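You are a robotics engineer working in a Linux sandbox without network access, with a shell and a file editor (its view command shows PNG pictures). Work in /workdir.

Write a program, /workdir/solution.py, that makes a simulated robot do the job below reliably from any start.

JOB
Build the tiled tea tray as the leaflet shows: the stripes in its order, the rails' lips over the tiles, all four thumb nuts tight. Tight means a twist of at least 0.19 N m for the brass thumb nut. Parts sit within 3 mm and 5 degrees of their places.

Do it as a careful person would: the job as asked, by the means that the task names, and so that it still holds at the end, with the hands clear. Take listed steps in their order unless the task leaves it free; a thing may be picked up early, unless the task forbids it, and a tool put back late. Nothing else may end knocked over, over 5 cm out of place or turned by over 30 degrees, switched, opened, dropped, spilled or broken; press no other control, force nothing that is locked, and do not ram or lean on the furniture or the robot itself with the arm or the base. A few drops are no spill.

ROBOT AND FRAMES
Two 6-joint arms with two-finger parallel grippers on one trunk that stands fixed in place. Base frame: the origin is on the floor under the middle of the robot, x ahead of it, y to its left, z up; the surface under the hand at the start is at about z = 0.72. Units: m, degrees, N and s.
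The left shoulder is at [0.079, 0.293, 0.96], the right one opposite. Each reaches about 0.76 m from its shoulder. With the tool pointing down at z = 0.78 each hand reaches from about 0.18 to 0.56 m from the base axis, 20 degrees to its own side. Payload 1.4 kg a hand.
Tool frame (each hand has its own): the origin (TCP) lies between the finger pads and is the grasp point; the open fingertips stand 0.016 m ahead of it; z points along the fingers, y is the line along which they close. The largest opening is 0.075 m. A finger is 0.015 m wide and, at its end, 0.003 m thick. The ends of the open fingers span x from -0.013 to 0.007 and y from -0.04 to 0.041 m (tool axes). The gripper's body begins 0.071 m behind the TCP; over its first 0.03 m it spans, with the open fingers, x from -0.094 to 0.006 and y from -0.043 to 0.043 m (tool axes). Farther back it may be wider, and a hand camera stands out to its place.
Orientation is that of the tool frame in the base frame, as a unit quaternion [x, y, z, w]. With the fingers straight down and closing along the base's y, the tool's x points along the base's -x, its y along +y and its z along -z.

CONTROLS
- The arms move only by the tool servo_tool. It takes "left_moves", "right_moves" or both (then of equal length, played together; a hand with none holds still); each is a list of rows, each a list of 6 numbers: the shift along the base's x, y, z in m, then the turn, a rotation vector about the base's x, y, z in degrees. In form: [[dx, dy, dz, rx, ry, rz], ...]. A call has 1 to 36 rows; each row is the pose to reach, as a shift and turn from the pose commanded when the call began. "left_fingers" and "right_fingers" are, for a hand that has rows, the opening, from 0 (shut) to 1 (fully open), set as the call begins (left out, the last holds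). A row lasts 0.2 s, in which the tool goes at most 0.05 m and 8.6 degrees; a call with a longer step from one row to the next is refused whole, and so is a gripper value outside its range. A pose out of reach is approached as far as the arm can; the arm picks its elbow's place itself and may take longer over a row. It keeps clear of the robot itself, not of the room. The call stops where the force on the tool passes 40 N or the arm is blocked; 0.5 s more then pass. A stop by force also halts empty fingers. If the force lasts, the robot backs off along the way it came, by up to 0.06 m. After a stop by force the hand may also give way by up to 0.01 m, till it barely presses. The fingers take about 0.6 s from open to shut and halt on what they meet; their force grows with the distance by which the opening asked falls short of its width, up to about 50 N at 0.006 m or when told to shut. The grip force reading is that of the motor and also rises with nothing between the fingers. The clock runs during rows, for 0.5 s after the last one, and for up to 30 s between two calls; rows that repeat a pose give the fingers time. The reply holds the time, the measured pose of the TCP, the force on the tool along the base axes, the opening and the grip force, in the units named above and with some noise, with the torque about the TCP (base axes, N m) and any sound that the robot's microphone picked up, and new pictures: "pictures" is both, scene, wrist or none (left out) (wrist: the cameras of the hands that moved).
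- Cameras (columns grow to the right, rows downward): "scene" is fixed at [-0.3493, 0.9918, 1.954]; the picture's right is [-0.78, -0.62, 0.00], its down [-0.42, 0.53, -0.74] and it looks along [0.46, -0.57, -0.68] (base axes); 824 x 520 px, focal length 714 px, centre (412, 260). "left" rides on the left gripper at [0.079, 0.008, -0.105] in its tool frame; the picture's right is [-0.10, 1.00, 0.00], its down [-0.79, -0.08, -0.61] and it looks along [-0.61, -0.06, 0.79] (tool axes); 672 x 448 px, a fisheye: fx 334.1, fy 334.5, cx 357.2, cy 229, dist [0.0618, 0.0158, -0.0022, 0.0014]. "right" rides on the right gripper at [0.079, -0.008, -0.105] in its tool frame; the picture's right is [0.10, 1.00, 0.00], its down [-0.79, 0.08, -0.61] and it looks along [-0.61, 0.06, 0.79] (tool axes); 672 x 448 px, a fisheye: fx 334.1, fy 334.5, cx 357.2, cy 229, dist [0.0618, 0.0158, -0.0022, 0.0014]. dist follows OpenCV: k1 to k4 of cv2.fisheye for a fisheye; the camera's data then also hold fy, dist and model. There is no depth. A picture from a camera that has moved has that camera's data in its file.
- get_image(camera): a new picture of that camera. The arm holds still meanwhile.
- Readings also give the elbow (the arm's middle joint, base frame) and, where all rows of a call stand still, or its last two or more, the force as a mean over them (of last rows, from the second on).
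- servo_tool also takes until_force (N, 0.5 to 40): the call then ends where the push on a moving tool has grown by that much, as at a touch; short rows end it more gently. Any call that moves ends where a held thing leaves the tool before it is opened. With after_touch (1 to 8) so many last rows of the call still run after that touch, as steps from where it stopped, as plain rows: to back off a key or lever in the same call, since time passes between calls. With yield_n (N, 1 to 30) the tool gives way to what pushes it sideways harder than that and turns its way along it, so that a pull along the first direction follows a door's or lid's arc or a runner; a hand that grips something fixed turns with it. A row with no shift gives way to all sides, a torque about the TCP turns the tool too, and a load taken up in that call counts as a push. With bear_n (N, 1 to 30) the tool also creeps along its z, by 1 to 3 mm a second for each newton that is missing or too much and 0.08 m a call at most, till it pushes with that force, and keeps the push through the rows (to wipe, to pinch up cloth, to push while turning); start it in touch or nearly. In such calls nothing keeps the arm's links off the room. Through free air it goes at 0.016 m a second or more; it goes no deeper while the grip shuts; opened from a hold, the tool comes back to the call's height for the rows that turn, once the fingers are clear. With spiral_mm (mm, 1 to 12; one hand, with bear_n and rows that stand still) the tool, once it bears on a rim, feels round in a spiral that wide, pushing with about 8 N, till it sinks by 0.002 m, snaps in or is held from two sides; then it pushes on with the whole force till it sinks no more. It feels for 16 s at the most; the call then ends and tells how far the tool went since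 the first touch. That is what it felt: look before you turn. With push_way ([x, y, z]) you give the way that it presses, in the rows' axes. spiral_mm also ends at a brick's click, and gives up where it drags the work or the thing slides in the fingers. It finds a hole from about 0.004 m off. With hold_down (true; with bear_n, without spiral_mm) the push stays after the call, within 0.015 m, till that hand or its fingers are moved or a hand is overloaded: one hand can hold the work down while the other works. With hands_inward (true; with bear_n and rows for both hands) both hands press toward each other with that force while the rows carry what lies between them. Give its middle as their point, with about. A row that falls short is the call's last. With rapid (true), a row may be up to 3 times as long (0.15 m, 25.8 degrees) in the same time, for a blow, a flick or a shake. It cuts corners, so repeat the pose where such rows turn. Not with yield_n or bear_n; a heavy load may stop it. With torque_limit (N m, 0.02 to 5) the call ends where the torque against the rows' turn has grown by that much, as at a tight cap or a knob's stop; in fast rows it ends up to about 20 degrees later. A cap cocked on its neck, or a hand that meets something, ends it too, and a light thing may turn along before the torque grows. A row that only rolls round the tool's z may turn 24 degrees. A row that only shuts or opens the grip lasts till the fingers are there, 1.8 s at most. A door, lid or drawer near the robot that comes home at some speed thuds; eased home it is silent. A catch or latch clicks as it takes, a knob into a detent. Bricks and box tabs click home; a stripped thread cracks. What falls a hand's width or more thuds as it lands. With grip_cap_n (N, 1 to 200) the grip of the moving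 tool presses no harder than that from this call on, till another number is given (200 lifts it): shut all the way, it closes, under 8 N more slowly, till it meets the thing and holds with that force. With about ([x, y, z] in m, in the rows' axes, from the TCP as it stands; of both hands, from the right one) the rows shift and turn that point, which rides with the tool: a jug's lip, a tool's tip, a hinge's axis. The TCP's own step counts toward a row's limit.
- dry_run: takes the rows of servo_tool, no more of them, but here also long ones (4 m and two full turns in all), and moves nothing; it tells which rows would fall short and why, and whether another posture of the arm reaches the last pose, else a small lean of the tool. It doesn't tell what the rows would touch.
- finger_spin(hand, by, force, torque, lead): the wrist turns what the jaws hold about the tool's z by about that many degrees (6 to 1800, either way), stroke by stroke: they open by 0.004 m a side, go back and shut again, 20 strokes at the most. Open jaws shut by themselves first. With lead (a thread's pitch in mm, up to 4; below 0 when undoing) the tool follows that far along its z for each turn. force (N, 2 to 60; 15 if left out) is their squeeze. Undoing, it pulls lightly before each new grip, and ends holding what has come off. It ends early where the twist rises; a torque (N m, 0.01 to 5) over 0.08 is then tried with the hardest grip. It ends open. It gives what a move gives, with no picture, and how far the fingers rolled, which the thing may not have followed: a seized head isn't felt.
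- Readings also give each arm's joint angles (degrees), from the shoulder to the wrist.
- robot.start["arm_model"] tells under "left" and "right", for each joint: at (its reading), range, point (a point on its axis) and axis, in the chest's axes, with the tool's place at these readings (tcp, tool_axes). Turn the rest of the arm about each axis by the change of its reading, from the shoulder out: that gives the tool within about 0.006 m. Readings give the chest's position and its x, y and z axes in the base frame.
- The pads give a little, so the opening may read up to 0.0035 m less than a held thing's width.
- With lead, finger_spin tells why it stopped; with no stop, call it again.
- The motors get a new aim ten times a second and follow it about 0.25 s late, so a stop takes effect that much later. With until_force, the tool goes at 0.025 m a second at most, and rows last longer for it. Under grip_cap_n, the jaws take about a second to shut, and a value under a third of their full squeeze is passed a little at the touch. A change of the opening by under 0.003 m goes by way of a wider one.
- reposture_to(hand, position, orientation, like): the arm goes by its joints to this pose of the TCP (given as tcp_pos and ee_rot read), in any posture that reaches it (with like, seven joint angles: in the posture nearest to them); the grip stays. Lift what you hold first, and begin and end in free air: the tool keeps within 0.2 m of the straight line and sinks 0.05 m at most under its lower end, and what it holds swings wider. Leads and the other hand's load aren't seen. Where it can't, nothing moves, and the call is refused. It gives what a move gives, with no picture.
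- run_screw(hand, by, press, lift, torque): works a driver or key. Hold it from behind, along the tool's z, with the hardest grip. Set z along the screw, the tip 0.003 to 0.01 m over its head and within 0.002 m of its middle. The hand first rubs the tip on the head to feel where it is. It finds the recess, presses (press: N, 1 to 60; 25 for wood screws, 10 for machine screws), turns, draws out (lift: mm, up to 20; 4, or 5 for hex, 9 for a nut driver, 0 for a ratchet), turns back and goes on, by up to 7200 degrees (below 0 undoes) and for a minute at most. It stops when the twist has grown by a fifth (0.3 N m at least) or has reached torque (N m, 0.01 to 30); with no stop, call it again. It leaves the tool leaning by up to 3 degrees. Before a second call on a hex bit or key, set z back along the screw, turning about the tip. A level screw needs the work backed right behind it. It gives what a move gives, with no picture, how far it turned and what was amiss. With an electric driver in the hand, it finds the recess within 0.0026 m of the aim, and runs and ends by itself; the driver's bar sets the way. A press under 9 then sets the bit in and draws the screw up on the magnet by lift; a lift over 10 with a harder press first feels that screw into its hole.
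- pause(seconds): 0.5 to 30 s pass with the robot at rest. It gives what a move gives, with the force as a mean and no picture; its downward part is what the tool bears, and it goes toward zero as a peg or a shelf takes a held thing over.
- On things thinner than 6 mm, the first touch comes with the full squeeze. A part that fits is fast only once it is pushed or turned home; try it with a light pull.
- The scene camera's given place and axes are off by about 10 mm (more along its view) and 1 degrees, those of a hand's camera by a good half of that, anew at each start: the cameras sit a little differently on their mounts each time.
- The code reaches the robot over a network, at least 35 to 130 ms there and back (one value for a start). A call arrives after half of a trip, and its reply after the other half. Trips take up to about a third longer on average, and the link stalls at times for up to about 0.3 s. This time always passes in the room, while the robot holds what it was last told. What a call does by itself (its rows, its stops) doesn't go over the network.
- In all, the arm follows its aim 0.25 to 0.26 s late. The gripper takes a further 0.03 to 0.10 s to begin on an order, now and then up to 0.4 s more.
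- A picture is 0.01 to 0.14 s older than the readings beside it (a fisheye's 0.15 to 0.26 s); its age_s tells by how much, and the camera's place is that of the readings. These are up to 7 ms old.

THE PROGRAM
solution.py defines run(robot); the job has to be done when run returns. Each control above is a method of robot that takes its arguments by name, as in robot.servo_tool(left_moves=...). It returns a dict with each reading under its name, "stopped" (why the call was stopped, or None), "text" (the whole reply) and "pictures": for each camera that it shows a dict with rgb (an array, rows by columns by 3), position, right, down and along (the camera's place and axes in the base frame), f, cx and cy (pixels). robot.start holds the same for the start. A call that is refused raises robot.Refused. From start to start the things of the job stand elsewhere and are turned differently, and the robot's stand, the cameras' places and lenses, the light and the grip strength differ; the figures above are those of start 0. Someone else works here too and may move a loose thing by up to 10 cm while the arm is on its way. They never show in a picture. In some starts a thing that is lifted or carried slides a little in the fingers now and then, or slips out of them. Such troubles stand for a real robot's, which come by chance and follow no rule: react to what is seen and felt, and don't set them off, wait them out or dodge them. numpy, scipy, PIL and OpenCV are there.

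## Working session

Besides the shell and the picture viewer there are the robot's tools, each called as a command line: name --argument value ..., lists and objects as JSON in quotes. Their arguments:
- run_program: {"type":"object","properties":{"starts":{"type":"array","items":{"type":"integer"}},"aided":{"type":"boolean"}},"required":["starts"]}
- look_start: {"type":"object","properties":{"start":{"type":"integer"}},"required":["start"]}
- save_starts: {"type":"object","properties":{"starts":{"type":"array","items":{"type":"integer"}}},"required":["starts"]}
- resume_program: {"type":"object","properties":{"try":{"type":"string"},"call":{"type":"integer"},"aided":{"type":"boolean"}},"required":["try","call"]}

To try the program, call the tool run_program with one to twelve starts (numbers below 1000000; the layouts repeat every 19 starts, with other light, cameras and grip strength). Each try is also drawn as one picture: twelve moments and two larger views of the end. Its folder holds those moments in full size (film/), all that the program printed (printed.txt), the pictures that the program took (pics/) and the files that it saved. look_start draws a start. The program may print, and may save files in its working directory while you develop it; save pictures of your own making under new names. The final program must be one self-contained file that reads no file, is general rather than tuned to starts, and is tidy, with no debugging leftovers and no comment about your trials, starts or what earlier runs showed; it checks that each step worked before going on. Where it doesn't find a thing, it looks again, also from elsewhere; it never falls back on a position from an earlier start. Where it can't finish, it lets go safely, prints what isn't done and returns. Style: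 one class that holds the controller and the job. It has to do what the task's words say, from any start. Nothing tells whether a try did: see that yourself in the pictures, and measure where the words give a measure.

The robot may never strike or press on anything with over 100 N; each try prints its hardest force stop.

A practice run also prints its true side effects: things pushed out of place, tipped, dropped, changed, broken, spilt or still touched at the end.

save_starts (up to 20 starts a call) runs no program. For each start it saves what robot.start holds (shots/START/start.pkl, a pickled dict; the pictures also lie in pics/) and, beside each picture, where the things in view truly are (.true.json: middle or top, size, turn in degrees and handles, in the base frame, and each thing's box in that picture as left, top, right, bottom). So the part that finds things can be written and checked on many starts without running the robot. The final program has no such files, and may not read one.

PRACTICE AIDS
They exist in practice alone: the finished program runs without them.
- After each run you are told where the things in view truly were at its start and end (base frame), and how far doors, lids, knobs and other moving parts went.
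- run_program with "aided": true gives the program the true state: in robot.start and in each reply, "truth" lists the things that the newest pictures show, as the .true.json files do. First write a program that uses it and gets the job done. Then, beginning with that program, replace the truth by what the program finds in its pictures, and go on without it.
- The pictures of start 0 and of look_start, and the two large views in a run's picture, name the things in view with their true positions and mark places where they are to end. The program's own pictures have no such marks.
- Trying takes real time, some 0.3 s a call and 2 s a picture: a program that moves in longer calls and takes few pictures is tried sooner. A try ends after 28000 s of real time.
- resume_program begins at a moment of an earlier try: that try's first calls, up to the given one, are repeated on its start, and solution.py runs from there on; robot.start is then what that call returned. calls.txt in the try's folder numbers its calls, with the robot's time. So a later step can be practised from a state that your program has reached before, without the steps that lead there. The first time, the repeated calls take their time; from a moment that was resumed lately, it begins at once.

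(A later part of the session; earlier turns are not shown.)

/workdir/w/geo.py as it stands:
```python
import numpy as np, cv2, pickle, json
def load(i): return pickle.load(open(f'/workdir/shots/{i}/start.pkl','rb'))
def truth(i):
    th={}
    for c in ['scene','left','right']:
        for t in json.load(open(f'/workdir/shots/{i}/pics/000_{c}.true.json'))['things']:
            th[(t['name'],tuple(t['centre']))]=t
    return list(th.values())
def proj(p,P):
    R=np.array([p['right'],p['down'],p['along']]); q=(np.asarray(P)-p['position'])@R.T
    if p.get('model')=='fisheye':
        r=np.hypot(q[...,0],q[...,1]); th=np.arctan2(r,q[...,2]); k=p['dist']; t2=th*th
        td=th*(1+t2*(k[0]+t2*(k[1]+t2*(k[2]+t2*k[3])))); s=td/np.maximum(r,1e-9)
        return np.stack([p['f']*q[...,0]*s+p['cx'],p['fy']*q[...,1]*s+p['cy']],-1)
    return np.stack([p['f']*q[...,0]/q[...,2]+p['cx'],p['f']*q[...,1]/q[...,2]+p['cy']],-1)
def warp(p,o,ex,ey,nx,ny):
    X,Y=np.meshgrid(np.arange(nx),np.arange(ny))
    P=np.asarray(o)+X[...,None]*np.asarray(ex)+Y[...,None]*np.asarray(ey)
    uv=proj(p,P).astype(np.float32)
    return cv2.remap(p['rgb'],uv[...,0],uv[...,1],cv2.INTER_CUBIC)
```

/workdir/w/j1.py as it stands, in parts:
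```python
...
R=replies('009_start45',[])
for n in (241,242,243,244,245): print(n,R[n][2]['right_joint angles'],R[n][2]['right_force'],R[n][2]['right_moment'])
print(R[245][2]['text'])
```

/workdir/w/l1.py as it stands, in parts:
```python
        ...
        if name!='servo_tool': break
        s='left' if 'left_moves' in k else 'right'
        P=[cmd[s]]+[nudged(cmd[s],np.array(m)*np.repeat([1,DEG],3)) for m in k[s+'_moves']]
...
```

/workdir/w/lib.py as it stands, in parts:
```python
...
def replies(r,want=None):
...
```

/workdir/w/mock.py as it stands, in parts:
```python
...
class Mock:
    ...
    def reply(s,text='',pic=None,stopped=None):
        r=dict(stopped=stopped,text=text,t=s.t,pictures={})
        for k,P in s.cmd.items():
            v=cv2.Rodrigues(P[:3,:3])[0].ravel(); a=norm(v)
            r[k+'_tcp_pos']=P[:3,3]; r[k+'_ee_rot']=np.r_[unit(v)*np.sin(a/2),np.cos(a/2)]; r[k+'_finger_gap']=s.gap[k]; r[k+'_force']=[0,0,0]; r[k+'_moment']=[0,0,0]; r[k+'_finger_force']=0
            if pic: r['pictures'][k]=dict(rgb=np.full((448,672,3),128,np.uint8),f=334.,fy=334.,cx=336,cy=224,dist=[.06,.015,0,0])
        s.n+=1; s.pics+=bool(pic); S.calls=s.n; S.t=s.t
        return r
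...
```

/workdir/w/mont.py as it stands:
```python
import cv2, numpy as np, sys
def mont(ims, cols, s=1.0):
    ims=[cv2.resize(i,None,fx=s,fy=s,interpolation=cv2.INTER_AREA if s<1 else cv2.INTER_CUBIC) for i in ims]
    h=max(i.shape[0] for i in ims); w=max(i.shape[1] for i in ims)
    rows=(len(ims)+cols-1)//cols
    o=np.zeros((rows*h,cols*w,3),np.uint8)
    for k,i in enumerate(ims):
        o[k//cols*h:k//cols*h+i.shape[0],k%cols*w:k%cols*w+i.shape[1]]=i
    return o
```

```bash
cd /workdir && cat src/g_handling.py
```

```text
    # ------------------------------------------------------------ looking

    def others(self, *parts):
        """Everything that the hand could meet, apart from those parts."""
        return without(self.things() + self.mats + self.clutter, *parts, *(arm.held for arm in self.arms.values()))

    def over_board(self, pose, margin=0.0):
        return (np.abs(apply(inverse(self.board.pose), pose[:3, 3])[:2]) < self.board.size[:2] / 2 + margin).all()

    def look(self, arm, reply=None, focus=None, at_board=None, firm=False):
        """Corrects the tool's pose on a picture, and measures the held part and the parts nearby.
        The focus is a part that may lie a few millimetres off; its merit is noted.  A firm look
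        keeps close to the last one that wasn't, as it must where the hand's load hides much."""
        reply = reply or self.move(arm, rest=2, picture=True)
        old = self.tool(arm)  #dbg
        arm.fix = arm.sure_fix if firm else np.eye(4)
        view, tool = self.view_of(arm, reply), self.tool(arm)
        if arm.held:
            self.fit_held(arm, view)
            mask_part(view, arm.held)
        if at_board is None:
            at_board = firm or self.over_board(focus.pose if focus else tool, 0.01)
        pivot = np.r_[tool[:2, 3], TABLE + 0.02]
        around = [thing for thing in without(self.things(), arm.held)
                  if norm(thing.pose[:3, 3] - pivot) < 0.2 + thing.size[0] / 2 + (thing is self.board)]
        near = [thing for thing in around if self.over_board(thing.pose) == at_board]
        anchors = [thing for thing in near if thing.play < 0.5 or not at_board]
        freedom = freedom_of(1, 1, 0.4, 0.12, 0.12, 0.15) if firm else freedom_of(2, 2, 1.2, 0.3, 0.3, 0.4)
        camera = movable(view, freedom, pivot)
        share = register(view, anchors, around, freedom, pivot, 8 if firm else 12)
        if at_board and not firm and share is not None:
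            self.follow_board(view, camera[3], share, anchors, around, pivot)
        if focus:
            focus.merit = fit_loose([view], focus, self.others(focus), without(around, focus), 2.0, 12)
            settle_part(focus, self.others(focus))
        unsure = [part for part in near if part.play > 0]
        free = [movable(part, part_freedom(part)) for part in unsure]
        polish([view], near, [camera, *free], without(around, *near), (2.0, 1.3, 1.0))
        for part, _, _, before in free:
            if part is not focus and (part.play < 0.5 or clearness([view], part, without(around, part)) < 0.5):
                part.pose = before
        arm.fix = view.pose @ inverse(true_tool(arm.foot, arm.errors, arm.read) @ arm.mount)
        arm.sure_fix = arm.sure_fix if firm else arm.fix
        if arm.held:
            arm.held.pose = self.tool(arm) @ arm.grip
        dbg_look(self, arm, view, old, focus, around, share, firm)  #dbg
        return view

    def follow_board(self, view, expected, share, anchors, around, pivot):
        """A view that is farther from its expected pose than the arm errs means that the board has slid."""
        if share < 0.45:
            wide = Record(**dict(vars(view), pose=expected))
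            better = register(wide, anchors, around, freedom_of(6, 6, 1.2, 0.3, 0.3, 2), pivot, 30) or 0.0
            dbg('wide register', share, better)  #dbg
            if better > max(share + 0.12, 0.45):
                view.pose, share = wide.pose, better
        if share < 0.3:
            self.lost = self.board
            raise RuntimeError('the board is not where it was')
        step = difference(expected, view.pose, pivot) * (1, 1, 0, 0, 0, 1)
        if share > 0.5 and (norm(step[:2]) > 0.004 or abs(step[5]) > DEG):
            dbg('board slid', mmdeg(step))  #dbg
            slide = nudged(np.eye(4), 0.8 * step, pivot)
            view.pose = slide @ view.pose
            self.shift_board(slide)

    def shift_board(self, motion):
        """Notes that the board has moved, with all that lies on it."""
        for thing in [thing for thing in self.things() if self.over_board(thing.pose)]:
            thing.pose = motion @ thing.pose

    def fit_held(self, arm, view):
        """Measures how the held part sits in the fingers: as it was gripped, or else as it has slid."""
        part, tool = arm.held, self.tool(arm)
        pivot, turns, tries = apply(tool, (0, 0, TIP - 0.003)), part.kind != 'nut', []
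        for grip, slide, swing, reach in ((arm.first_grip, 1.2, 1.0, 9), (arm.grip, 5.0, 5.0, 24)):
            part.pose = tool @ grip
            shift_to_edges([view], part, [], freedom_of(slide, 0.3, 0.4 * slide, 0, swing, 0.4 * turns, axes=part.pose), reach, pivot)
            freedom = freedom_of(1.2, 0.3, 0.5, 0.2, 0.8, 0.4 * turns, axes=part.pose)
            polish([view], [part], [movable(part, freedom, pivot)])
            tries.append((clearness([view], part, []) - 0.08 * len(tries), part.pose))
            if tries[0][0] > 0.65:
                break
        part.merit, part.pose = max(tries, key=lambda attempt: attempt[0])
        arm.grip = inverse(tool) @ part.pose

    # ------------------------------------------------------------ planning

    def strain(self, arm, part, pose, grips, opening=None, turns=None):
        """What each grip costs the arm on the part at that pose (infinite where it can't be had), and
        the best turn of the part for it.  With an opening, the hand must also stay clear of things."""
        turns = symmetries(part) if turns is None else turns
        tools = pose @ turns[:, None] @ grips
        room = np.minimum(self.room(arm, tools), self.room(arm, raised(tools, HOVER)) + 3 * DEG)
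        joints = joints_for(arm.foot, arm.errors, tools)[0]
        costs = np.where(room > 1.5 * DEG, np.maximum(1 - room / (12 * DEG), 0) * 2 + (joints[..., 5] / 2) ** 2, np.inf)
        if opening is not None:
            open_to = np.isfinite(costs)
            costs[open_to] += np.where(hand_clear(tools[open_to], opening, self.others(part)), 0, np.inf)
        return costs.min(0), turns[costs.argmin(0)]

    def carries(self, arm, part, start, goal, grips, careful=True):
        """The cheapest way for the arm to take the part from one pose to another, or None."""
        opening = grip_width(part) + 2 * PLAY if careful else None
        costs, turns = self.strain(arm, part, start, grips.poses, opening)
        good = np.flatnonzero(np.isfinite(costs))
        if not len(good):
            return None
        more, last = self.strain(arm, part, goal, grips.ends[good], opening and opening - PLAY)
        total = grips.costs[good] + costs[good] + more
        best = total.argmin()
        if np.isinf(total[best]):
            return None
        return Record(arm=arm, cost=total[best], turn=turns[good[best]], grip=grips.poses[good[best]], last=last[best])

    def cheapest(self, part, start, goal, grips, careful=True):
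        plans = [self.carries(arm, part, start, goal, grips, careful) for arm in self.workers]
        return min(filter(None, plans), key=lambda plan: plan.cost, default=None)

    def staging_spots(self, part):
        """Level poses on the board where the part may be put down for a new grip."""
        things, spots = self.others(part), []
        yaws = (0,) if part.kind == 'nut' else np.arange(0, 2 * np.pi / len(symmetries(part)), 15 * DEG)
        for u, v, yaw in itertools.product(np.arange(-0.1, 0.11, 0.025), (-0.035, 0, 0.035), yaws):
            spot = level_spot(part, *apply(self.board.pose, (u, v, 0))[:2], yaw_of(self.board.pose) + yaw, things)
            if spot is not None and spot[2, 3] < TABLE + FLOOR + TILE_HEIGHT + 0.002:
                spots.append(spot)
        return spots

    def plan_carry(self, part, goal):
        """The next carry on the part's way to the goal: there at once, or to a spot for a new grip."""
        grips = grips_on(part)
        square = Record(poses=grips.poses[grips.square], costs=grips.costs[grips.square])
        square.ends = np.array([dip(pose) @ pose for pose in square.poses]) if part.kind == 'tile' else square.poses
        direct = self.cheapest(part, part.pose, goal, square)
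        if direct:
            direct.spot = None
            if direct.cost < 4.5:
                return direct
        opening = grip_width(part) + 2 * PLAY
        costs = np.min([self.strain(arm, part, part.pose, grips.poses, opening)[0] for arm in self.workers], 0) + grips.costs
        order = np.argsort(costs)[:min(np.isfinite(costs).sum(), 80)]
        if not len(order):
            return None
        first, routes = Record(poses=grips.poses[order], ends=grips.poses[order], costs=grips.costs[order]), []
        for spot in self.staging_spots(part):
            legs = [self.cheapest(part, part.pose, spot, first, False), self.cheapest(part, spot, goal, square, False)]
            if all(legs):
                routes.append((legs[0].cost + legs[1].cost + 6 * norm((spot - self.board.pose)[:2, 3]), spot))
        for cost, spot in sorted(routes, key=lambda route: route[0])[:20]:
            if direct and direct.cost < cost + 2.5:
                break
            plan = self.cheapest(part, part.pose, spot, first)
            if plan and self.cheapest(part, spot, goal, square):
                plan.spot = spot
                return plan
        return direct

    # ------------------------------------------------------------ picking and putting

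    def hover(self, part, plan):
        """Brings the open hand over the part and measures it.  Tells whether the plan still holds."""
        before, goal = part.pose, raised(part.pose @ plan.turn @ plan.grip, HOVER)
        self.look(plan.arm, self.travel(plan.arm, goal, gap=grip_width(part) + 2 * PLAY, rest=3, picture=True), part)
        if part.merit < 0.35:
            self.lost = part
            raise RuntimeError(f'the {part.kind} is not where it was')
        step = difference(part.pose, before)
        return norm(step[:3]) < 0.007 and norm(step[3:]) < 8 * DEG

    def pick(self, part, plan):
        """Grips the part below the hand as planned, and lifts it clear."""
        arm, width, grasp = plan.arm, grip_width(part), part.pose @ plan.turn @ plan.grip
        self.move(arm, raised(grasp, 0.012), grasp, pace=0.4, rest=2)
        for _ in range(3):
            step = difference(grasp, self.tool(arm))
            if norm(step[:2]) < 0.0015 and abs(step[2]) < 0.0006:
                break
            self.correct(arm, grasp)
        self.move(arm, gap=0, rest=3)
        dbg('gripped', name_of(part), 'gap', arm.gap / MM, 'of', width / MM)  #dbg
        if not width - 0.004 < arm.gap < width + 0.012:
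            self.lost = part
            raise RuntimeError(f'the fingers missed the {part.kind}')
        planned = inverse(plan.turn @ plan.grip)
        arm.first_grip = nudged(planned, difference(inverse(self.tool(arm)) @ part.pose, planned) * (1, 0, 1, 0, 1, 0))
        arm.held, arm.grip, part.place, part.play = part, arm.first_grip, None, 1.5
        self.move(arm, raised(self.tool(arm), 0.015), pace=0.25)

    def offer(self, arm, place, height=0.0):
        """The tool's pose that holds the part so high over a place on the board."""
        return raised(self.board.pose @ place @ inverse(arm.grip), height)

    def miss(self, part, place, height=0.0):
        """How far a part is from so high over its place: shifts and turns along its own axes."""
        return difference(inverse(raised(self.board.pose @ place, height)) @ part.pose, np.eye(4))

    def bring(self, arm, place, height):
        """Carries the held part to so high over the place, and looks."""
        self.look(arm, self.travel(arm, self.offer(arm, place, height), rest=3, picture=True), at_board=True)
        if arm.held.merit < 0.25:
            raise RuntimeError(f'the {arm.held.kind} sits askew in the fingers')

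    def hold_at(self, arm, place, height, pace=0.3):
        """Takes the held part a short way, to so high over the place, and looks."""
        self.look(arm, self.move(arm, self.offer(arm, place, height), pace=pace, rest=3, picture=True), firm=True)

    def line_up(self, arm, place, height, tolerance):
        """Brings the held part from nearly to just so high over the place."""
        lever = arm.held.size[0] / 2 * (arm.held.kind != 'nut')
        for index in range(6):
            off = np.abs(self.miss(arm.held, place, height))
            dbg('line_up', mmdeg(self.miss(arm.held, place, height)))  #dbg
            if max(off[0], off[1] + 0.7 * lever * off[5], (off[2] + 0.5 * lever * off[4]) / 2) < tolerance * (1 + index / 7):
                return
            self.look(arm, self.correct(arm, self.offer(arm, place, height), picture=True), firm=True)

    def release(self, arm, place, play=PLAY, rise=HOVER):
        """Lets go over the place, lifts the hand and measures where the part has come to lie."""
        part, arm.held = arm.held, None
        self.move(arm, gap=grip_width(part) + 2 * play, rest=2)
        part.pose = flat_pose(*part.pose[:2, 3], TABLE + place[2, 3], yaw_of(part.pose))
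        here = self.tool(arm)
        reply = self.move(arm, raised(here, 0.008), self.lifted(arm, here, here[2, 3] + rise), pace=0.5, rest=3, picture=True)
        self.look(arm, reply, part, at_board=True)

    def stage(self, arm, place):
        """Lays the held part down on the board."""
        self.look(arm, self.travel(arm, self.offer(arm, place, 0.018), rest=3, picture=True), at_board=True)
        self.move(arm, self.offer(arm, place, 0.0005), pace=0.2, rest=2)
        self.release(arm, place)

    def fetch(self, part, place, height=0.0):
        """Gets the part into a hand that can hold it so high over its place on the board.
        Returns that arm and the place, turned as the part will lie."""
        for _ in range(8):
            plan = self.plan_carry(part, raised(self.board.pose @ place, height))
            if plan is None:
                self.rake(part, place)
                continue
            dbg_plan(part, plan)  #dbg
            if self.hover(part, plan):
                turn = plan.last @ inverse(plan.turn)
                self.pick(part, plan)
                if plan.spot is None:
                    return plan.arm, place @ turn
                self.stage(plan.arm, inverse(self.board.pose) @ plan.spot @ turn)
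        raise RuntimeError(f'no grip on the {part.kind} serves')

    # ------------------------------------------------------------ pushing

    def rake(self, part, place):
        raise RuntimeError(f'the {part.kind} is out of reach')

    def plan_push(self, part, point, way, distance, tip_height):
        """The cheapest arm and tool pose with which to push the part from that point, or None."""
        poses, costs = push_poses(part, point, way, tip_height)
        path = [rigid(way * along + UP * up) for along, up in ((-PLAY, 0), (distance, 0), (distance / 2, 0), (-PLAY, 0.016))]
        plans = []
        for arm in self.workers:
            room = np.min([self.room(arm, shift @ poses) for shift in path], 0)
            total = np.where(room > DEG, costs + 2 * np.maximum(1 - room / (12 * DEG), 0), np.inf)
            good = np.argsort(total)[:min(40, np.isfinite(total).sum())]
            for shift in path[:3]:
                good = good[hand_clear(shift @ poses[good], 0.0, self.others(part))]
            plans += [Record(arm=arm, pose=poses[index], cost=total[index]) for index in good[:1]]
        return min(plans, key=lambda plan: plan.cost, default=None)

    def push(self, part, point, way, distance, tip_height):
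        """Pushes a part with the shut fingers; the point is on its upper edge."""
        plan = self.plan_push(part, point, way, distance, tip_height)
        if plan is None:
            raise RuntimeError(f'the fingers can not get at the {part.kind}')
        arm, touch = plan.arm, inverse(part.pose) @ plan.pose
        dbg('PUSH', name_of(part), arm.side, point * 1000, way, distance / MM, 'cost', plan.cost)  #dbg

        def at(along, up=0.0):
            return rigid(way * along + UP * up) @ part.pose @ touch

        self.look(arm, self.travel(arm, at(-PLAY, 0.016), gap=0, rest=3, picture=True), part)
        self.move(arm, at(-PLAY), pace=0.25, rest=2)
        self.correct(arm, at(-PLAY))
        self.move(arm, at(distance), pace=0.15, rest=2)
        self.correct(arm, at(distance))
        self.move(arm, at(distance - 0.004), at(distance - 0.006, 0.016), pace=0.3)
        return arm
```

```bash
cd /workdir && cat src/h_job.py src/z_dev.py w/x7.py w/lib.py w/v.py w/l.sh build.py
```

```text
    # ------------------------------------------------------------ finding lost things

    def nearest_arm(self, pose):
        return min(self.workers, key=lambda arm: self.distance(arm, pose))

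    def views_of(self, place, distance, yaws=(-30, 30), at_board=None):
        """Looks at a place from different sides."""
        arm, views = self.nearest_arm(rigid(place)), []
        for yaw in yaws:
            goal = self.viewpoint(arm, place, yaw * DEG, 12 * DEG, distance)
            if goal is not None:
                reply = self.travel(arm, goal, gap=0, rest=3, picture=True)
                views.append(self.look(arm, reply, at_board=at_board))
        return views

    def search(self, name, near=None):
        """Looks for a missing part: where it was last, then all over the table."""
        way = -1 if name[0] == 'tile' else 1
        places = [] if near is None else [np.r_[near[:2], TABLE]]
        places += list(apply(self.board.pose, [(side * u, v, 0) for side in (way, -way) for u, v in (
            (0.33, -0.08), (0.1, 0.2), (0.3, 0.2), (0.44, 0.04), (0.28, 0.06), (0.08, -0.07))]))
        for place in places:
            views = self.views_of(place, 0.24, at_board=self.over_board(rigid(place), 0.03))
            if views:
                plan = plan_view(views, rigid(place), (0.24, 0.24))
                self.parts += find_parts(views, plan, self.missing(), self.things(), self.mats)
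            dbg('scan', place * 1000, 'missing', self.missing())  #dbg
            dbg_save(self, 'scan', views, place)  #dbg
            if name not in self.missing():
                return
        raise RuntimeError(f'a {name[0]} is not to be found')

    def find_board_again(self):
        """Finds the board, with all that lies on it, after it has been moved."""
        arm = self.nearest_arm(self.board.pose)
        views = [self.develop(shot) for shot in self.photograph(arm, [((0, 0), yaw, 10, 0.33) for yaw in (-35, 35)], None)]
        load = [thing for thing in self.things() if thing is not arm.held and self.over_board(thing.pose)]
        motion = find_moved(views, self.board, load)
        dbg('board again', motion is not None and mmdeg(difference(motion @ self.board.pose, self.board.pose)))  #dbg
        if motion is None:
            raise RuntimeError('the board is not to be found')
        self.shift_board(motion)

    def put_aside(self, arm):
        """Lays the held part on the board, where the arm gets at most easily."""
        part = arm.held
        spots = [spot @ turn for spot in self.staging_spots(part) for turn in symmetries(part)]
        tools = np.array(spots).reshape(-1, 4, 4) @ inverse(arm.grip)
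        room = self.room(arm, tools)
        best = np.argsort(-room)[:min(60, (room > 0).sum())]
        best = best[hand_clear(tools[best], grip_width(part) + 2 * PLAY, self.others())]
        if not len(best):
            raise RuntimeError(f'there is no room to put the {part.kind} down')
        self.stage(arm, inverse(self.board.pose) @ spots[best[0]])

    def withdraw(self, arm):
        """Lifts the hand clear, with its load if it still has one."""
        if arm.held and arm.gap < grip_width(arm.held) - 0.006:
            self.lost, arm.held = arm.held, None
        if not arm.parked:
            self.move(arm, gap=0 if arm.held else arm.gap + 0.008, rest=3, grip_cap_n=200, may_stop=True)
            self.move(arm, self.lifted(arm, self.tool(arm), self.safe_height(arm)), pace=0.3)

    def recover(self):
        """After a mishap: lifts and empties the hands, and finds again what fell or was not in its place."""
        for arm in self.workers:
            self.withdraw(arm)
        lost, self.lost = self.lost, None
        if lost is self.board:
            self.find_board_again()
        for arm in self.workers:
            if arm.held:
                self.put_aside(arm)
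        if lost and lost is not self.board:
            self.parts = without(self.parts, lost)
            self.search((lost.kind, lost.colour), lost.pose[:3, 3])

    # ------------------------------------------------------------ the tiles

    def fitted(self, kind):
        return [part for part in self.parts if part.kind == kind and part.place is not None]

    def part_at(self, kind, place):
        """The part that has been fitted at the place, or None."""
        return next((part for part in self.fitted(kind) if norm((part.place - place)[:3, 3]) < MM), None)

    def choose(self, kind, colour=None):
        """The loose part of that kind that lies highest, or else nearest to an arm."""
        while True:
            parts = [part for part in self.parts if (part.kind, part.colour) == (kind, colour) and part.place is None]
            if parts:
                return min(parts, key=lambda part: self.distance(self.nearest_arm(part.pose), part.pose)
                           - (part.pose[2, 3] > TABLE + FLOOR - MM))
            self.search((kind, colour))

    def inspect(self, parts, spots):
        """Measures parts from two sides of each spot on the board, their heights and tilts too."""
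        views = sum((self.views_of(apply(self.board.pose, spot), 0.2, (-35, 35), True) for spot in spots), [])
        near = [thing for thing in self.things() if self.over_board(thing.pose)]
        for part in parts:
            part.merit = fit_seated(views, part, without(near, part))
        free = [movable(view, freedom_of(1, 1, 1, 0.3, 0.3, 0.3), self.board.pose[:3, 3]) for view in views]
        free += [movable(part, seated_freedom(part)) for part in parts]
        polish(views, near, free, widths=(2, 1.3, 1))
        for part in parts:
            part.merit = clearness(views, part, without(near, part))
            dbg('INSPECT', name_of(part), part.merit, mmdeg(self.miss(part, part.place)))  #dbg
        dbg_save(self, 'inspect', views)  #dbg

    def lay_tile(self, index):
        """Lets the tile down beside its neighbour with its far end in the pocket, slides it to its
        place and drops the near end, since no finger fits between two tiles."""
        tile = self.part_at('tile', stripe_place(index))
        if tile is None:
            tile = self.choose('tile', STRIPES[index])
            arm, place = self.fetch(tile, stripe_place(index))
            crowding = [apply(inverse(self.board.pose) @ other.pose, footprint(other))[:, 0].max()
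                        - (place[0, 3] - tile.size[1] / 2) for other in self.fitted('tile')]
            aside = rigid((0.002 + max([0.0] + crowding), 0, 0)) @ place @ rigid((0.0025 * np.sign(arm.grip[0, 0]), 0, 0))
            self.bring(arm, aside @ dip(inverse(arm.grip)), 0.016)
            pitch = dip(inverse(arm.grip))
            self.look(arm, self.move(arm, self.offer(arm, aside @ pitch), pace=0.3, rest=3, picture=True), at_board=True)
            self.line_up(arm, place @ pitch, 0.0, 0.7 * MM)
            tile.place = place
            self.release(arm, place, 0.003)
            dbg('TILE', index, 'merit', tile.merit, mmdeg(self.miss(tile, place)))  #dbg
            tile.play = 0.8
            if tile.merit > 0.62 and np.abs(self.miss(tile, place)[:2]).max() < 0.0016 and tile.pose[2, 2] > 1 - 1e-9:
                return
        self.seat_tiles([tile], [tile.place[:3, 3]])

    def seat_tiles(self, tiles, spots):
        """Sees that the tiles lie flat in the pocket, and pushes down those that ride on an edge."""
        for _ in range(4):
            self.inspect(tiles, spots)
            for tile in tiles:
                if tile.merit < 0.4 or np.abs(self.miss(tile, tile.place)[:2]).max() > 0.012:
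                    self.lost = tile
                    raise RuntimeError('a tile is not in its place')
            riding = [tile for tile in tiles if highest_side(tile)[2] > TABLE + FLOOR + 0.0018]
            for tile in without(tiles, *riding):
                tile.pose = flat_pose(*tile.pose[:2, 3], TABLE + FLOOR, yaw_of(tile.pose))
            if not riding:
                return
            for tile in riding:
                foot = highest_side(tile)
                way = unit((tile.pose[:3, 3] - foot) * (1, 1, 0))
                below = ground_height(foot - np.outer((0.002, 0.005, 0.008), way), self.others(tile)).max()
                self.push(tile, foot + TILE_HEIGHT * tile.pose[:3, 2], way, 0.003, below + 0.0025)
                tile.pose = rigid(0.0015 * way) @ flat_pose(*tile.pose[:2, 3], TABLE + FLOOR, yaw_of(tile.pose))
        raise RuntimeError('a tile does not lie flat')

    def check_tiles(self):
        tiles = self.fitted('tile')
        self.seat_tiles(tiles, [(-0.07, 0, FLOOR), (0.07, 0, FLOOR)])
        for tile in tiles:
            tile.play = 0.15

    # ------------------------------------------------------------ the rails, bars and nuts

    def hole_heights(self, part, place):
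        """How high the part's holes are over their seats."""
        holes = np.outer(HOLES[part.kind], (1, 0, 0))
        return (apply(part.pose, holes) - apply(self.board.pose @ place, holes))[:, 2]

    def find_studs(self, arm, place, top, depth):
        """Lets the held part down where its holes most likely meet the studs, till all go over them.
        Each miss tells more of where they are.  The studs' tips are top over the seat."""
        part, errors = arm.held, possible_errors(inverse(arm.grip))
        odds = np.ones(len(errors))
        for _ in range(10):
            options = errors[:300]
            along, across, turn = -options[(chances(part, errors - options[:, None], 0.5 * MM).prod(-1) @ odds).argmax()]
            aim = place @ flat_pose(along, across, 0, turn)
            self.hold_at(arm, aim, top + 0.004)
            self.line_up(arm, aim, top + 0.004, 0.7 * MM)
            self.hold_at(arm, aim, top - depth, 0.07)
            over = self.hole_heights(part, place) < top - 0.4 * depth
            dbg('PECK', part.kind, 'aim', np.r_[along / MM, across / MM, turn / DEG], 'at', mmdeg(self.miss(part, place, top)),  #dbg
                'ends', (self.hole_heights(part, place) - top) / MM, over)  #dbg
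            if over.all():
                return aim
            likely = chances(part, errors + self.miss(part, place)[[0, 1, 5]], 0.4 * MM)
            odds *= (0.1 + np.where(over, likely, 1 - likely)).prod(-1)
        raise RuntimeError(f'the {part.kind} does not go over its studs')

    def thread(self, kind, place):
        """Lowers a rail or a bar over its two studs."""
        part = self.part_at(kind, place)
        if part is None:
            part = self.choose(kind)
            arm, place = self.fetch(part, place)
            top = STUD_TOP - place[2, 3]
            self.bring(arm, rigid(-0.025 * unit(place[:3, 3] * (1, 1, 0))) @ place, top + 0.012)
            aim = self.find_studs(arm, place, top, 0.009)
            for height in (top / 2 - 0.002, 0.004):
                self.hold_at(arm, aim, height, 0.1)
                dbg('THREAD down', mmdeg(self.miss(part, place, height)))  #dbg
                if self.hole_heights(part, place).max() > height + 0.006:
                    raise RuntimeError(f'the {kind} sticks on its studs')
            part.place = place
            self.release(arm, place, rise=0.04)
            dbg('THREAD end', part.merit, mmdeg(self.miss(part, place)))  #dbg
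        self.inspect([part], apply(part.place, np.outer(HOLES[kind], (0.85, 0, 0))))
        off = self.miss(part, part.place)
        if part.merit < 0.35 or norm(off[:2]) > 0.003 or self.hole_heights(part, part.place).max() > 0.003:
            self.lost = part if part.merit < 0.35 else None
            part.place = None
            raise RuntimeError(f'the {kind} is not seated')
        part.pose, part.play = flat_pose(*part.pose[:2, 3], TABLE + place[2, 3], yaw_of(part.pose)), 0.3

    def set_nut(self, place):
        """Puts a nut on its stud.  A touch beside the hole first tells just how high the stud's tip is."""
        nut, top = self.choose('nut'), STUD_TOP - place[2, 3]
        arm, place = self.fetch(nut, place, top)
        self.bring(arm, place, top + 0.018)
        beside = place @ rigid(0.0052 * unit(arm.grip[1, :3] * (1, 1, 0)))
        self.hold_at(arm, beside, top + 0.004)
        self.hold_at(arm, beside, top - 0.0045, 0.07)
        felt = self.hole_heights(nut, place)[0]
        dbg('NUT reference', (felt - top) / MM, mmdeg(self.miss(nut, beside, top)))  #dbg
        self.move(arm, self.offer(arm, beside, top + 0.004), pace=0.2)
        self.find_studs(arm, place, np.clip(felt, top - 0.0025, top + 0.0025), 0.008)
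        arm.held, nut.place, nut.play = None, place, 0.6
        nut.pose = raised(self.board.pose @ place, self.hole_heights(nut, place)[0] + top - felt)
        self.move(arm, gap=grip_width(nut) + 2 * PLAY, rest=2)

    def plan_stroke(self, nut):
        """The arm, and its grips in the order of the turn, for the longest stroke round the nut."""
        plans = []
        for arm, tilt in itertools.product(self.workers, (15, 8, 22, 0, 30)):
            outward = nut.pose[:2, 3] - arm.foot[:2, 3]
            yaws = np.arctan2(outward[1], outward[0]) - yaw_of(nut.pose) + np.linspace(80, -80, 17) * DEG
            grips = np.array([nut_grip(yaw, tilt * DEG) for yaw in yaws])
            tools = self.board.pose @ nut.place @ grips
            good = self.room(arm, tools) > 5 * DEG
            good[good] = hand_clear(tools[good], grip_width(nut) + 0.009, self.others(nut))
            plans.append(Record(arm=arm, grips=grips[longest_run(good)], tilt=tilt))
        plan = max(plans, key=lambda plan: len(plan.grips) - abs(plan.tilt - 14) / 8 + 2 * (not plan.arm.parked))
        if len(plan.grips) < 3:
            raise RuntimeError('the nut is out of reach')
        dbg('STROKE', plan.arm.side, plan.tilt, len(plan.grips))  #dbg
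        return plan.arm, plan.grips

    def swing(self, arm, nut, goal, gap, **options):
        """Sets the fingers, then takes the hand quickly round the nut to that grip."""
        turn = wrap(yaw_of(nut.pose @ goal) - yaw_of(self.tool(arm)))
        count = int(abs(turn) / (20 * DEG)) + 1
        commands = [self.reading_for(arm, nut.pose @ about(2, turn * (index / count - 1)) @ goal) for index in range(count + 1)]
        return self.servo(arm, [arm.command] * 2 + commands + commands[-1:], gap, rapid=True, **options)

    def gauge_nut(self, arm, nut, reply):
        """How high the nut on its stud still is over its seat."""
        view = self.look(arm, reply, at_board=True)
        height = self.hole_heights(nut, nut.place)[0]
        nut.merit = clearness([view], nut, [])
        dbg('NUT', nut.merit, mmdeg(self.miss(nut, nut.place))[:3])  #dbg
        nut.pose = raised(self.board.pose @ nut.place, max(height, 0))
        return height

    def run_down(self, arm, nut, grips):
        """Spins the nut with a light grip till it stops on its seat."""
        heights = []
        for _ in range(MOST_STROKES):
            reply = self.swing(arm, nut, grips[0], grip_width(nut) + 0.008, picture=True)
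            heights.append(self.gauge_nut(arm, nut, reply))
            goal = raised(grips[-1], -0.0015 * (len(heights) < 4))
            reply = self.swing(arm, nut, goal, 0.018, grip_cap_n=12, torque_limit=0.1, may_stop=True)
            if heights[-1] < 0.0015 and (reply['stopped'] or len(heights) > 6 and np.mean(heights[-6:]) < 0.0005):
                return
        raise RuntimeError('a nut does not run down its stud')

    def twist_tight(self, arm, nut, grips, torque):
        """Turns the seated nut slowly with a firm grip, till it takes the torque."""
        wide, start = grip_width(nut) + 0.008, grips[max(len(grips) // 2 - 2, 0)]
        span = min(40, 10 * (len(grips) - 1))
        for _ in range(12):
            self.move(arm, gap=wide, rest=2)
            self.gauge_nut(arm, nut, self.move(arm, nut.pose @ start, rest=3, picture=True))
            self.move(arm, nut.pose @ start, rest=2)
            self.move(arm, gap=0, grip_cap_n=30, rest=3)
            commands = [self.reading_for(arm, nut.pose @ about(2, -angle * DEG) @ start) for angle in np.arange(1, span, 1.2)]
            reply = self.servo(arm, commands, torque_limit=torque, may_stop=True)
            dbg('TWIST', torque, reply['stopped'])  #dbg
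            if reply['stopped']:
                self.move(arm, gap=wide, grip_cap_n=200, rest=3)
                return
        raise RuntimeError('a nut does not get tight')

    def screw(self, place):
        """Sets a nut on its stud and turns it tight."""
        if self.part_at('nut', place) is None:
            self.set_nut(place)
        nut = self.part_at('nut', place)
        arm, grips = self.plan_stroke(nut)
        middle = grips[len(grips) // 2]
        reply = self.travel(arm, raised(nut.pose @ middle, 0.016), gap=grip_width(nut) + 2 * PLAY, rest=3, picture=True)
        self.gauge_nut(arm, nut, reply)
        if nut.merit < 0.3:
            self.lost = nut
            raise RuntimeError('a nut has left its stud')
        self.move(arm, nut.pose @ middle, pace=0.3)
        self.run_down(arm, nut, grips)
        self.twist_tight(arm, nut, grips, 0.24)
        dbg_nut(self, arm, nut, grips)  #dbg
        self.gauge_nut(arm, nut, self.move(arm, raised(self.tool(arm), HOVER), pace=0.4, rest=3, picture=True))
        nut.play = 0.3

    # ------------------------------------------------------------ the job

    def steps(self):
        """The leaflet's steps: what each one is, and the method and arguments that do it."""
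        steps = [(f'tile {index + 1}', self.lay_tile, index) for index in range(len(STRIPES))]
        steps += [('the check of the tiles', self.check_tiles)]
        steps += [(f'the {name} rail', self.thread, 'rail', flat_pose(0, v * STUD_V, FRAME_TOP, np.pi * (v > 0)))
                  for name, v in (('front', -1), ('back', 1))]
        steps += [(f'the {name} bar', self.thread, 'bar', flat_pose(u * STUD_U, 0, FRAME_TOP + RAIL_HEIGHT, np.pi / 2))
                  for name, u in (('left', -1), ('right', 1))]
        seats = [flat_pose(u, v, FRAME_TOP + RAIL_HEIGHT + BAR_HEIGHT, 0) for u, v in STUDS]
        return steps + [(f'nut {index + 1}', self.screw, seat) for index, seat in enumerate(seats)]

    def persist(self, step, *arguments):
        """Does a step, and again after each mishap, up to a limit."""
        for attempt in range(ATTEMPTS):
            try:
                if attempt:
                    self.recover()
                return step(*arguments)
            except (RuntimeError, self.robot.Refused) as error:
                dbg('TROUBLE', error)  #dbg
                trouble = error
        raise RuntimeError(trouble)

    def build(self):
        self.survey()
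        self.carry_on(range(21))

    def carry_on(self, indices):
        for index in indices:
            name, *step = self.steps()[index]
            dbg('STEP', index, name)  #dbg
            dbg_save(self, 'step%d' % index)  #dbg
            self.persist(*step)
        for arm in self.workers:
            self.park(arm)


# ---- development harness
import pickle as _pk, time as _tm, os as _os, traceback as _tb
np.set_printoptions(suppress=True, precision=1, linewidth=200)
_S = Record(calls=0, t=0.0, log=None, live=False, truth=None, wall=_tm.time())
RESUME = None
MAIN = None


def _fmt(a):
    if isinstance(a, (float, np.floating)): return '%.2f' % a
    if isinstance(a, np.ndarray) and a.dtype.kind == 'f': return '[' + ' '.join('%.1f' % v for v in a.ravel()) + ']'
    return str(a)


def dbg(*a):
    line = '%4d %6.1f ' % (_S.calls, _S.t) + ' '.join(_fmt(x) for x in a)
    if _S.live: _S.log.write(line + '\n'); _S.log.flush()
    elif _S.log: print(line)


def mmdeg(step): return np.asarray(step) / np.repeat([MM, DEG], 3)
def name_of(p): return p.kind + '-' + p.colour if getattr(p, 'colour', None) else p.kind
def where(p): return np.r_[p[:3, 3] * 1000, yaw_of(p) / DEG]


def dbg_servo(self, arm, reply):
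    dbg('   .', arm.side[0], where(arm.read @ DOWN), 'lag', mmdeg(difference(arm.read, arm.command)), 'F', arm.force, 'Mz %.2f' % reply[arm.side + '_moment'][2], 'G %.0f' % reply[arm.side + '_finger_force'], 'gap %.1f' % (arm.gap * 1000),
        reply['stopped'] or '', 'OOR' if 'out of reach' in reply['text'] else '', 'PIC' if reply.get('pictures') else '',
        [l for l in reply['text'].split('\n') if 'sound' in l.lower() or 'hear' in l.lower()] or '')


def dbg_plan(part, plan):
    g = plan.grip @ DOWN
    dbg('PLAN', name_of(part), where(part.pose), plan.arm.side, 'cost', plan.cost, 'off', plan.grip[0, 3] / MM, 'rot', cv2.Rodrigues(g[:3, :3])[0].ravel() / DEG,
        'spot', None if plan.spot is None else where(plan.spot))


def dbg_nut(self, arm, nut, grips): pass


def dbg_look(self, arm, view, old, focus, near, share, firm):
    tool = self.tool(arm); raw = true_tool(arm.foot, arm.errors, arm.read)
    msg = ['firm' if firm else 'look', mmdeg(difference(tool, old)), 'fix', mmdeg(difference(tool, raw)), 'share', share]
    if focus: msg += ['focus', focus.merit, where(focus.pose), 'tilt', np.arccos(min(focus.pose[2, 2], 1)) / DEG]
    if arm.held:
        g = inverse(arm.grip)
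        msg += ['held', arm.held.merit, g[:3, 3] / MM, cv2.Rodrigues((g @ about(2, np.pi * (g[0, 0] > 0)) @ DOWN)[:3, :3])[0].ravel() / DEG]
    dbg(*msg)
    if _S.live:
        with open('looks.pkl', 'ab') as f:
            _pk.dump((_S.calls, arm.side, view.pose, arm.wood, tool, arm.gap, [(t.kind, t.colour, t.pose) for t in self.things()]), f)


def dbg_fit(m): dbg('fit rms', len(m), np.sqrt((mmdeg(m) ** 2).mean(0)) * 10, '(x0.1)')


def dbg_save(self, name, *extra):
    if _S.live:
        _os.makedirs('st', exist_ok=True)
        state = {k: v for k, v in vars(self).items() if k != 'robot'}
        _pk.dump((_S.calls, state, extra), open('st/%04d_%s.pkl' % (_S.calls, name), 'wb'))


class _Spy:
    def __init__(self, robot):
        self.r, self.start, self.Refused = robot, robot.start, robot.Refused
        self.f = open('replies.pkl', 'wb')
        self.keep('start', {}, robot.start)

    def keep(self, name, k, r):
        slim = dict(r)
        slim['pictures'] = {c: dict(p, rgb=cv2.imencode('.png', np.asarray(p['rgb']), [cv2.IMWRITE_PNG_COMPRESSION, 1])[1]) for c, p in (r.get('pictures') or {}).items()}
        _pk.dump((_S.calls, name, k, slim), self.f); self.f.flush()
        _S.t = r.get('t', _S.t)
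        if r.get('truth'): _S.truth = r['truth']

    def __getattr__(self, name):
        def call(**k):
            r = getattr(self.r, name)(**k)
            _S.calls += 1
            self.keep(name, k, r)
            return r
        return call


def run(robot):
    _S.live, _S.log, _S.wall = True, open('log.txt', 'w'), _tm.time()
    cv2.setNumThreads(1)
    if RESUME:
        _S.calls, state, _ = _pk.load(open(RESUME, 'rb'))
        b = TrayBuilder.__new__(TrayBuilder)
        vars(b).update(state)
        b.robot = _Spy(robot)
    else:
        b = TrayBuilder(_Spy(robot))
    try:
        (MAIN or TrayBuilder.build)(b)
    except Exception:
        dbg(_tb.format_exc()); print(_tb.format_exc()[-600:])
    dbg_save(b, 'end')
    print('calls', _S.calls, 't', _S.t, 'wall', round(_tm.time() - _S.wall), 'cpu', round(_tm.process_time()))
_start = int(_os.getcwd().split('start')[-1]) if 'start' in _os.getcwd() else 0
_TILES = _start in (63, 71, 75, 67, 73)
if not _TILES:
    def level_spot(part, x, y, yaw, things):
        pose = flat_pose(x, y, 0, yaw)
        spots = footprint(part, 0.009)
        heights = ground_height(apply(pose, spots), things)
        pose[2, 3] = heights.max()
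        carried = spots[heights > pose[2, 3] - 0.001, :2]
        needed = np.minimum(part.size[:2] * (0.25, 0.4) + 0.004, 0.06) if part.kind != 'nut' else part.size[:2] / 2
        if (carried.max(0) > needed).all() and (carried.min(0) < -needed).all() and len(carried) > 0.06 * len(spots):
            return pose
        return None


def dbg_nut(self, arm, nut, grips):
    if _start % 2 == 0 and len(self.fitted('nut')) == 2:
        for torque in (0.35, 0.5, 0.7, 1.0):
            self.twist_tight(arm, nut, grips, torque)


def MAIN(b):
    b.survey()
    b.carry_on(range(13) if _TILES else (13, 14, 15, 16, 18, 19))
import sys,glob,pickle,json,time,os
sys.path.insert(0,'/workdir/w')
_src=''.join(open(_f).read() for _f in sorted(glob.glob('/workdir/src/[a-z]_*.py'))); open('/tmp/all%d.py'%os.getuid(),'w').write(_src)
exec(compile(_src,'/tmp/all%d.py'%os.getuid(),'exec'))
from mont import mont
from geo import load, truth
np.set_printoptions(suppress=True,precision=2,linewidth=190)
def show_rgb(view,gain=150):
    return (255*np.clip(balanced(view,view.image)[...,::-1]*np.array([.72,1,1.18])*gain/255,0,1)**.75).astype(np.uint8)
def draw(view,parts,scale=1,others=(),gain=150,mask=True):
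    im=show_rgb(view,gain)
    if mask:
        cs,_=cv2.findContours(view.clear,cv2.RETR_LIST,cv2.CHAIN_APPROX_NONE); cv2.drawContours(im,cs,-1,(255,120,0),1)
    im=cv2.resize(im,None,fx=scale,fy=scale,interpolation=cv2.INTER_CUBIC)
    for p in parts:
        e=measure(view,p,[q for q in (*parts,*others) if q is not p],3)
        if e is None: continue
        w,_=agreement(e,1.3)
        for u,k in zip(project(view,e.points),w):
            cv2.circle(im,tuple(np.round(((u+.5)*scale-.5)*16).astype(int).tolist()),int(14+5*scale),(0,255,0) if k>.35 else (0,0,255),-1,cv2.LINE_AA,4)
    return im
def plan_rgb(plan,gain=150):
    c=plan.colour; g=c[...,0]; b=(c[...,2]+g)  # log channels
    M=np.array([[0, 1, 0], [1, -1.7, 0.7], [0, -1, 1]])
    rgb=np.exp(c@np.linalg.inv(M).T)*plan.seen[...,None]
    return np.ascontiguousarray((255*np.clip(rgb[...,::-1]*np.array([.72,1,1.18])*gain/255,0,1)**.75).astype(np.uint8).transpose(1,0,2)[::-1])
def tpose(t):
    "true pose of a truth entry as a part"
    n=t['name']; c=t['centre']; a=t['yaw']*DEG; z=t['foot_top_z'][0]
    if 'board' in n: return make_part('board',pose=flat_pose(c[0],c[1],z,a))
    if 'tile' in n: return make_part('tile',n.split()[1],flat_pose(c[0],c[1],c[2]-.005,a+np.pi/2))
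    if 'rail' in n: return make_part('rail',pose=flat_pose(c[0],c[1],z,a)@rigid((0,-.0025,0)))
    if 'bar' in n: return make_part('bar',pose=flat_pose(c[0],c[1],z,a+np.pi/2))
def rundir(r): return r if '/' in r else '/workdir/runs/'+r
def replies(r,want=None):
    "call number -> (name, args, reply); pictures decoded only for the wanted calls"
    out={}; f=open(rundir(r)+'/replies.pkl','rb')
    while True:
        try: n,name,k,rep=pickle.load(f)
        except (EOFError,pickle.UnpicklingError): break
        if want is not None and n not in want: rep['pictures']={}
        for p in rep['pictures'].values(): p['rgb']=cv2.imdecode(p['rgb'],1)
        out[n]=(name,k,rep)
    return out
def state(path):
    n,st,extra=pickle.load(open(path,'rb'))
    b=TrayBuilder.__new__(TrayBuilder); vars(b).update(st); _S.calls=n
    return b,extra
def states(r,name): return sorted(glob.glob(rundir(r)+'/st/*_%s.pkl'%name))
S=_S
"python w/v.py run call[:x0,y0,w,h] ... [-s scale] [-n]  -> w/a.png"
from lib import *
def looks(run):
    out={}; f=open(rundir(run)+'/looks.pkl','rb')
    while True:
        try: r=pickle.load(f); out[r[0]]=r
        except EOFError: return out
def look_view(run,n,R=None,L=None):
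    R=R or replies(run,[n]); L=L or looks(run)
    _,side,pose,wood,tool,gap,things=L[n]
    view=make_view(R[n][2]['pictures'][side],pose,wood); mask_hand(view,tool,gap)
    return view,[make_part(k,c,p) for k,c,p in things],tool
if __name__=='__main__':
    a=sys.argv[1:]; scale=1.4; plain='-n' in a; cols=2
    if plain: a.remove('-n')
    if '-s' in a: i=a.index('-s'); scale=float(a[i+1]); del a[i:i+2]
    if '-c' in a: i=a.index('-c'); cols=int(a[i+1]); del a[i:i+2]
    ims=[]; run=None
    for c in a:
        if 'start' in c: run=c; continue
        n=int(c.split(':')[0]); R=replies(run,[n]); L=looks(run) if os.path.exists(rundir(run)+'/looks.pkl') else {}
        if n in L:
            view,parts,tool=look_view(run,n,R,L); im=draw(view,[] if plain else parts,scale,mask=False,gain=120)
        else: im=cv2.resize(list(R[n][2]['pictures'].values())[0]['rgb'][...,::-1],None,fx=scale,fy=scale,interpolation=cv2.INTER_CUBIC)
        if ':' in c:
            x,y,w,h=[int(int(v)*scale) for v in c.split(':')[1].split(',')]; im=im[y:y+h,x:x+w]
        im=np.ascontiguousarray(im); cv2.putText(im,str(n),(5,20),0,.7,(255,0,255),2); ims.append(im)
    cv2.imwrite('w/a.png',mont(ims,min(cols,len(ims))))
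# l.sh RUN from to
awk -v a=$2 -v b=$3 '$1>=a && $1<=b' /workdir/runs/$1/log.txt | sed -E 's/^ *([0-9]+) +[0-9.]+ +/\1 /; s/-0\.0/0/g; s/0\.0/0/g; s/ +/ /g' | cut -c1-${4:-175}
import sys,glob,re
final='--final' in sys.argv
s=''.join(open(f).read() for f in sorted(glob.glob('/workdir/src/[a-y]_*.py')))
if final:
    s=''.join(l for l in s.splitlines(True) if not l.rstrip().endswith('#dbg'))
    assert 'dbg' not in s
else:
    s+=open('/workdir/src/z_dev.py').read()
    for a in sys.argv[1:]:
        if a.endswith('.py'): s+='\n'+open(a).read()
        else: s+='\n'+a+'\n'
compile(s,'solution.py','exec')
open('/workdir/solution.py','w').write(s); print(len(s.splitlines()),'lines')
```

```bash
cd /workdir && ls runs/012_start59 runs/012_start60 && cat > w/o1.py <<'E'
from lib import *
import re
seen=0
for r in ('012_start59','012_start61','012_start60','012_start64','012_start65','012_start66','012_start70','012_start63','012_start67'):
    R=replies(r,[])
    for n,(name,k,rep) in R.items():
        t=rep.get('text','')
        if 'out of reach' in t:
            side='left' if 'left_moves' in k else 'right'
            l=[x for x in t.split('\n') if 'reach' in x]
            print(r,n,side,np.array(rep[side+'_tcp_pos'])*1000,np.array(rep[side+'_joint angles']),l[0][:260] if seen<4 else l[0][:120]); seen+=1
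E
OMP_NUM_THREADS=1 python w/o1.py
```

```text
runs/012_start59:
calls.txt
film
film.png
log.txt
looks.pkl
pics
printed.txt
replies.pkl
solution.py
st

runs/012_start60:
calls.txt
film
film.png
log.txt
looks.pkl
pics
printed.txt
replies.pkl
solution.py
st
012_start59 141 right [ 286.8 -349.2  765.4] [  2.2  14.9   0.  147.5   5.4 108.9  -5. ] right hand out of reach, approached as far as the arm can: row 1 (row 1: the arm would meet the robot's body; short by 0.004 m and 0.0 degrees)
012_start59 142 right [ 286.6 -349.2  765.4] [  2.2  14.9   0.  147.5   5.5 109.   -5. ] right hand out of reach, approached as far as the arm can: row 1 (row 1: the arm would meet the robot's body; short by 0.013 m and 0.0 degrees)
012_start59 143 right [ 286.6 -349.2  765.4] [  2.2  14.9   0.  147.5   5.5 109.   -5. ] right hand out of reach, approached as far as the arm can: row 1 (row 1: the arm would meet the robot's body; short by 0.014 m and 0.0 degrees)
012_start59 144 right [ 286.6 -349.2  765.4] [  2.2  14.9   0.  147.5   5.5 109.   -5. ] right hand out of reach, approached as far as the arm can: row 1 (row 1: the arm would meet the robot's body; short by 0.014 m and 0.0 degrees)
012_start61 135 right [294.4 215.2 794.5] [ 67.5  70.4   0.   36.5  58.9 110.5  69.5] right hand out of reach, approached as far as the arm can: row 1 (row 1: the arm would meet the robot's body; short by 0
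012_start61 179 right [ 243.  -293.6  762.5] [  1.   11.2   0.  150.3  13.5  89.8   3.3] right hand out of reach, approached as far as the arm can: row 1 (row 1: the arm would meet the robot's body; short by 0
012_start61 180 right [ 242.9 -293.6  762.5] [  1.   11.2   0.  150.3  13.6  89.8   3.3] right hand out of reach, approached as far as the arm can: row 1 (row 1: the arm would meet the robot's body; short by 0
012_start61 181 right [ 242.9 -293.6  762.5] [  1.   11.2   0.  150.3  13.6  89.8   3.3] right hand out of reach, approached as far as the arm can: row 1 (row 1: the arm would meet the robot's body; short by 0
012_start61 182 right [ 242.9 -293.6  762.5] [  1.   11.2   0.  150.3  13.6  89.8   3.3] right hand out of reach, approached as far as the arm can: row 1 (row 1: the arm would meet the robot's body; short by 0
012_start61 187 right [ 243.9 -282.6  846.3] [  3.5 -16.2   0.  149.3  32.9  93.3  20.7] right hand out of reach, approached as far as the arm can: row 5 (row 5: the arm would meet the robot's body; short by 0
012_start64 496 left [577.9 171.  772.6] [ 11.1  81.5   0.   18.3  76.9  66.8 -72.1] left hand out of reach, approached as far as the arm can: row 10 (row 10: the arm can't take that pose from this posture
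012_start64 497 left [582.6 169.9 774.3] [ 11.1  80.3   0.   20.3  74.8  66.8 -72.1] left hand out of reach, approached as far as the arm can: row 1 (row 1: the arm can't take that pose from this posture; 
012_start64 498 left [584.1 169.7 774.7] [ 11.1  81.8   0.   17.3  76.1  66.7 -71.9] left hand out of reach, approached as far as the arm can: row 3 (row 3: the arm can't take that pose from this posture; 
012_start67 60 left [471.6  32.4 749.7] [26.5 81.9  0.  25.6 73.9 77.6 27.2] left hand out of reach, approached as far as the arm can: row 1 (row 1: the arm can't take that pose from this posture; 
```

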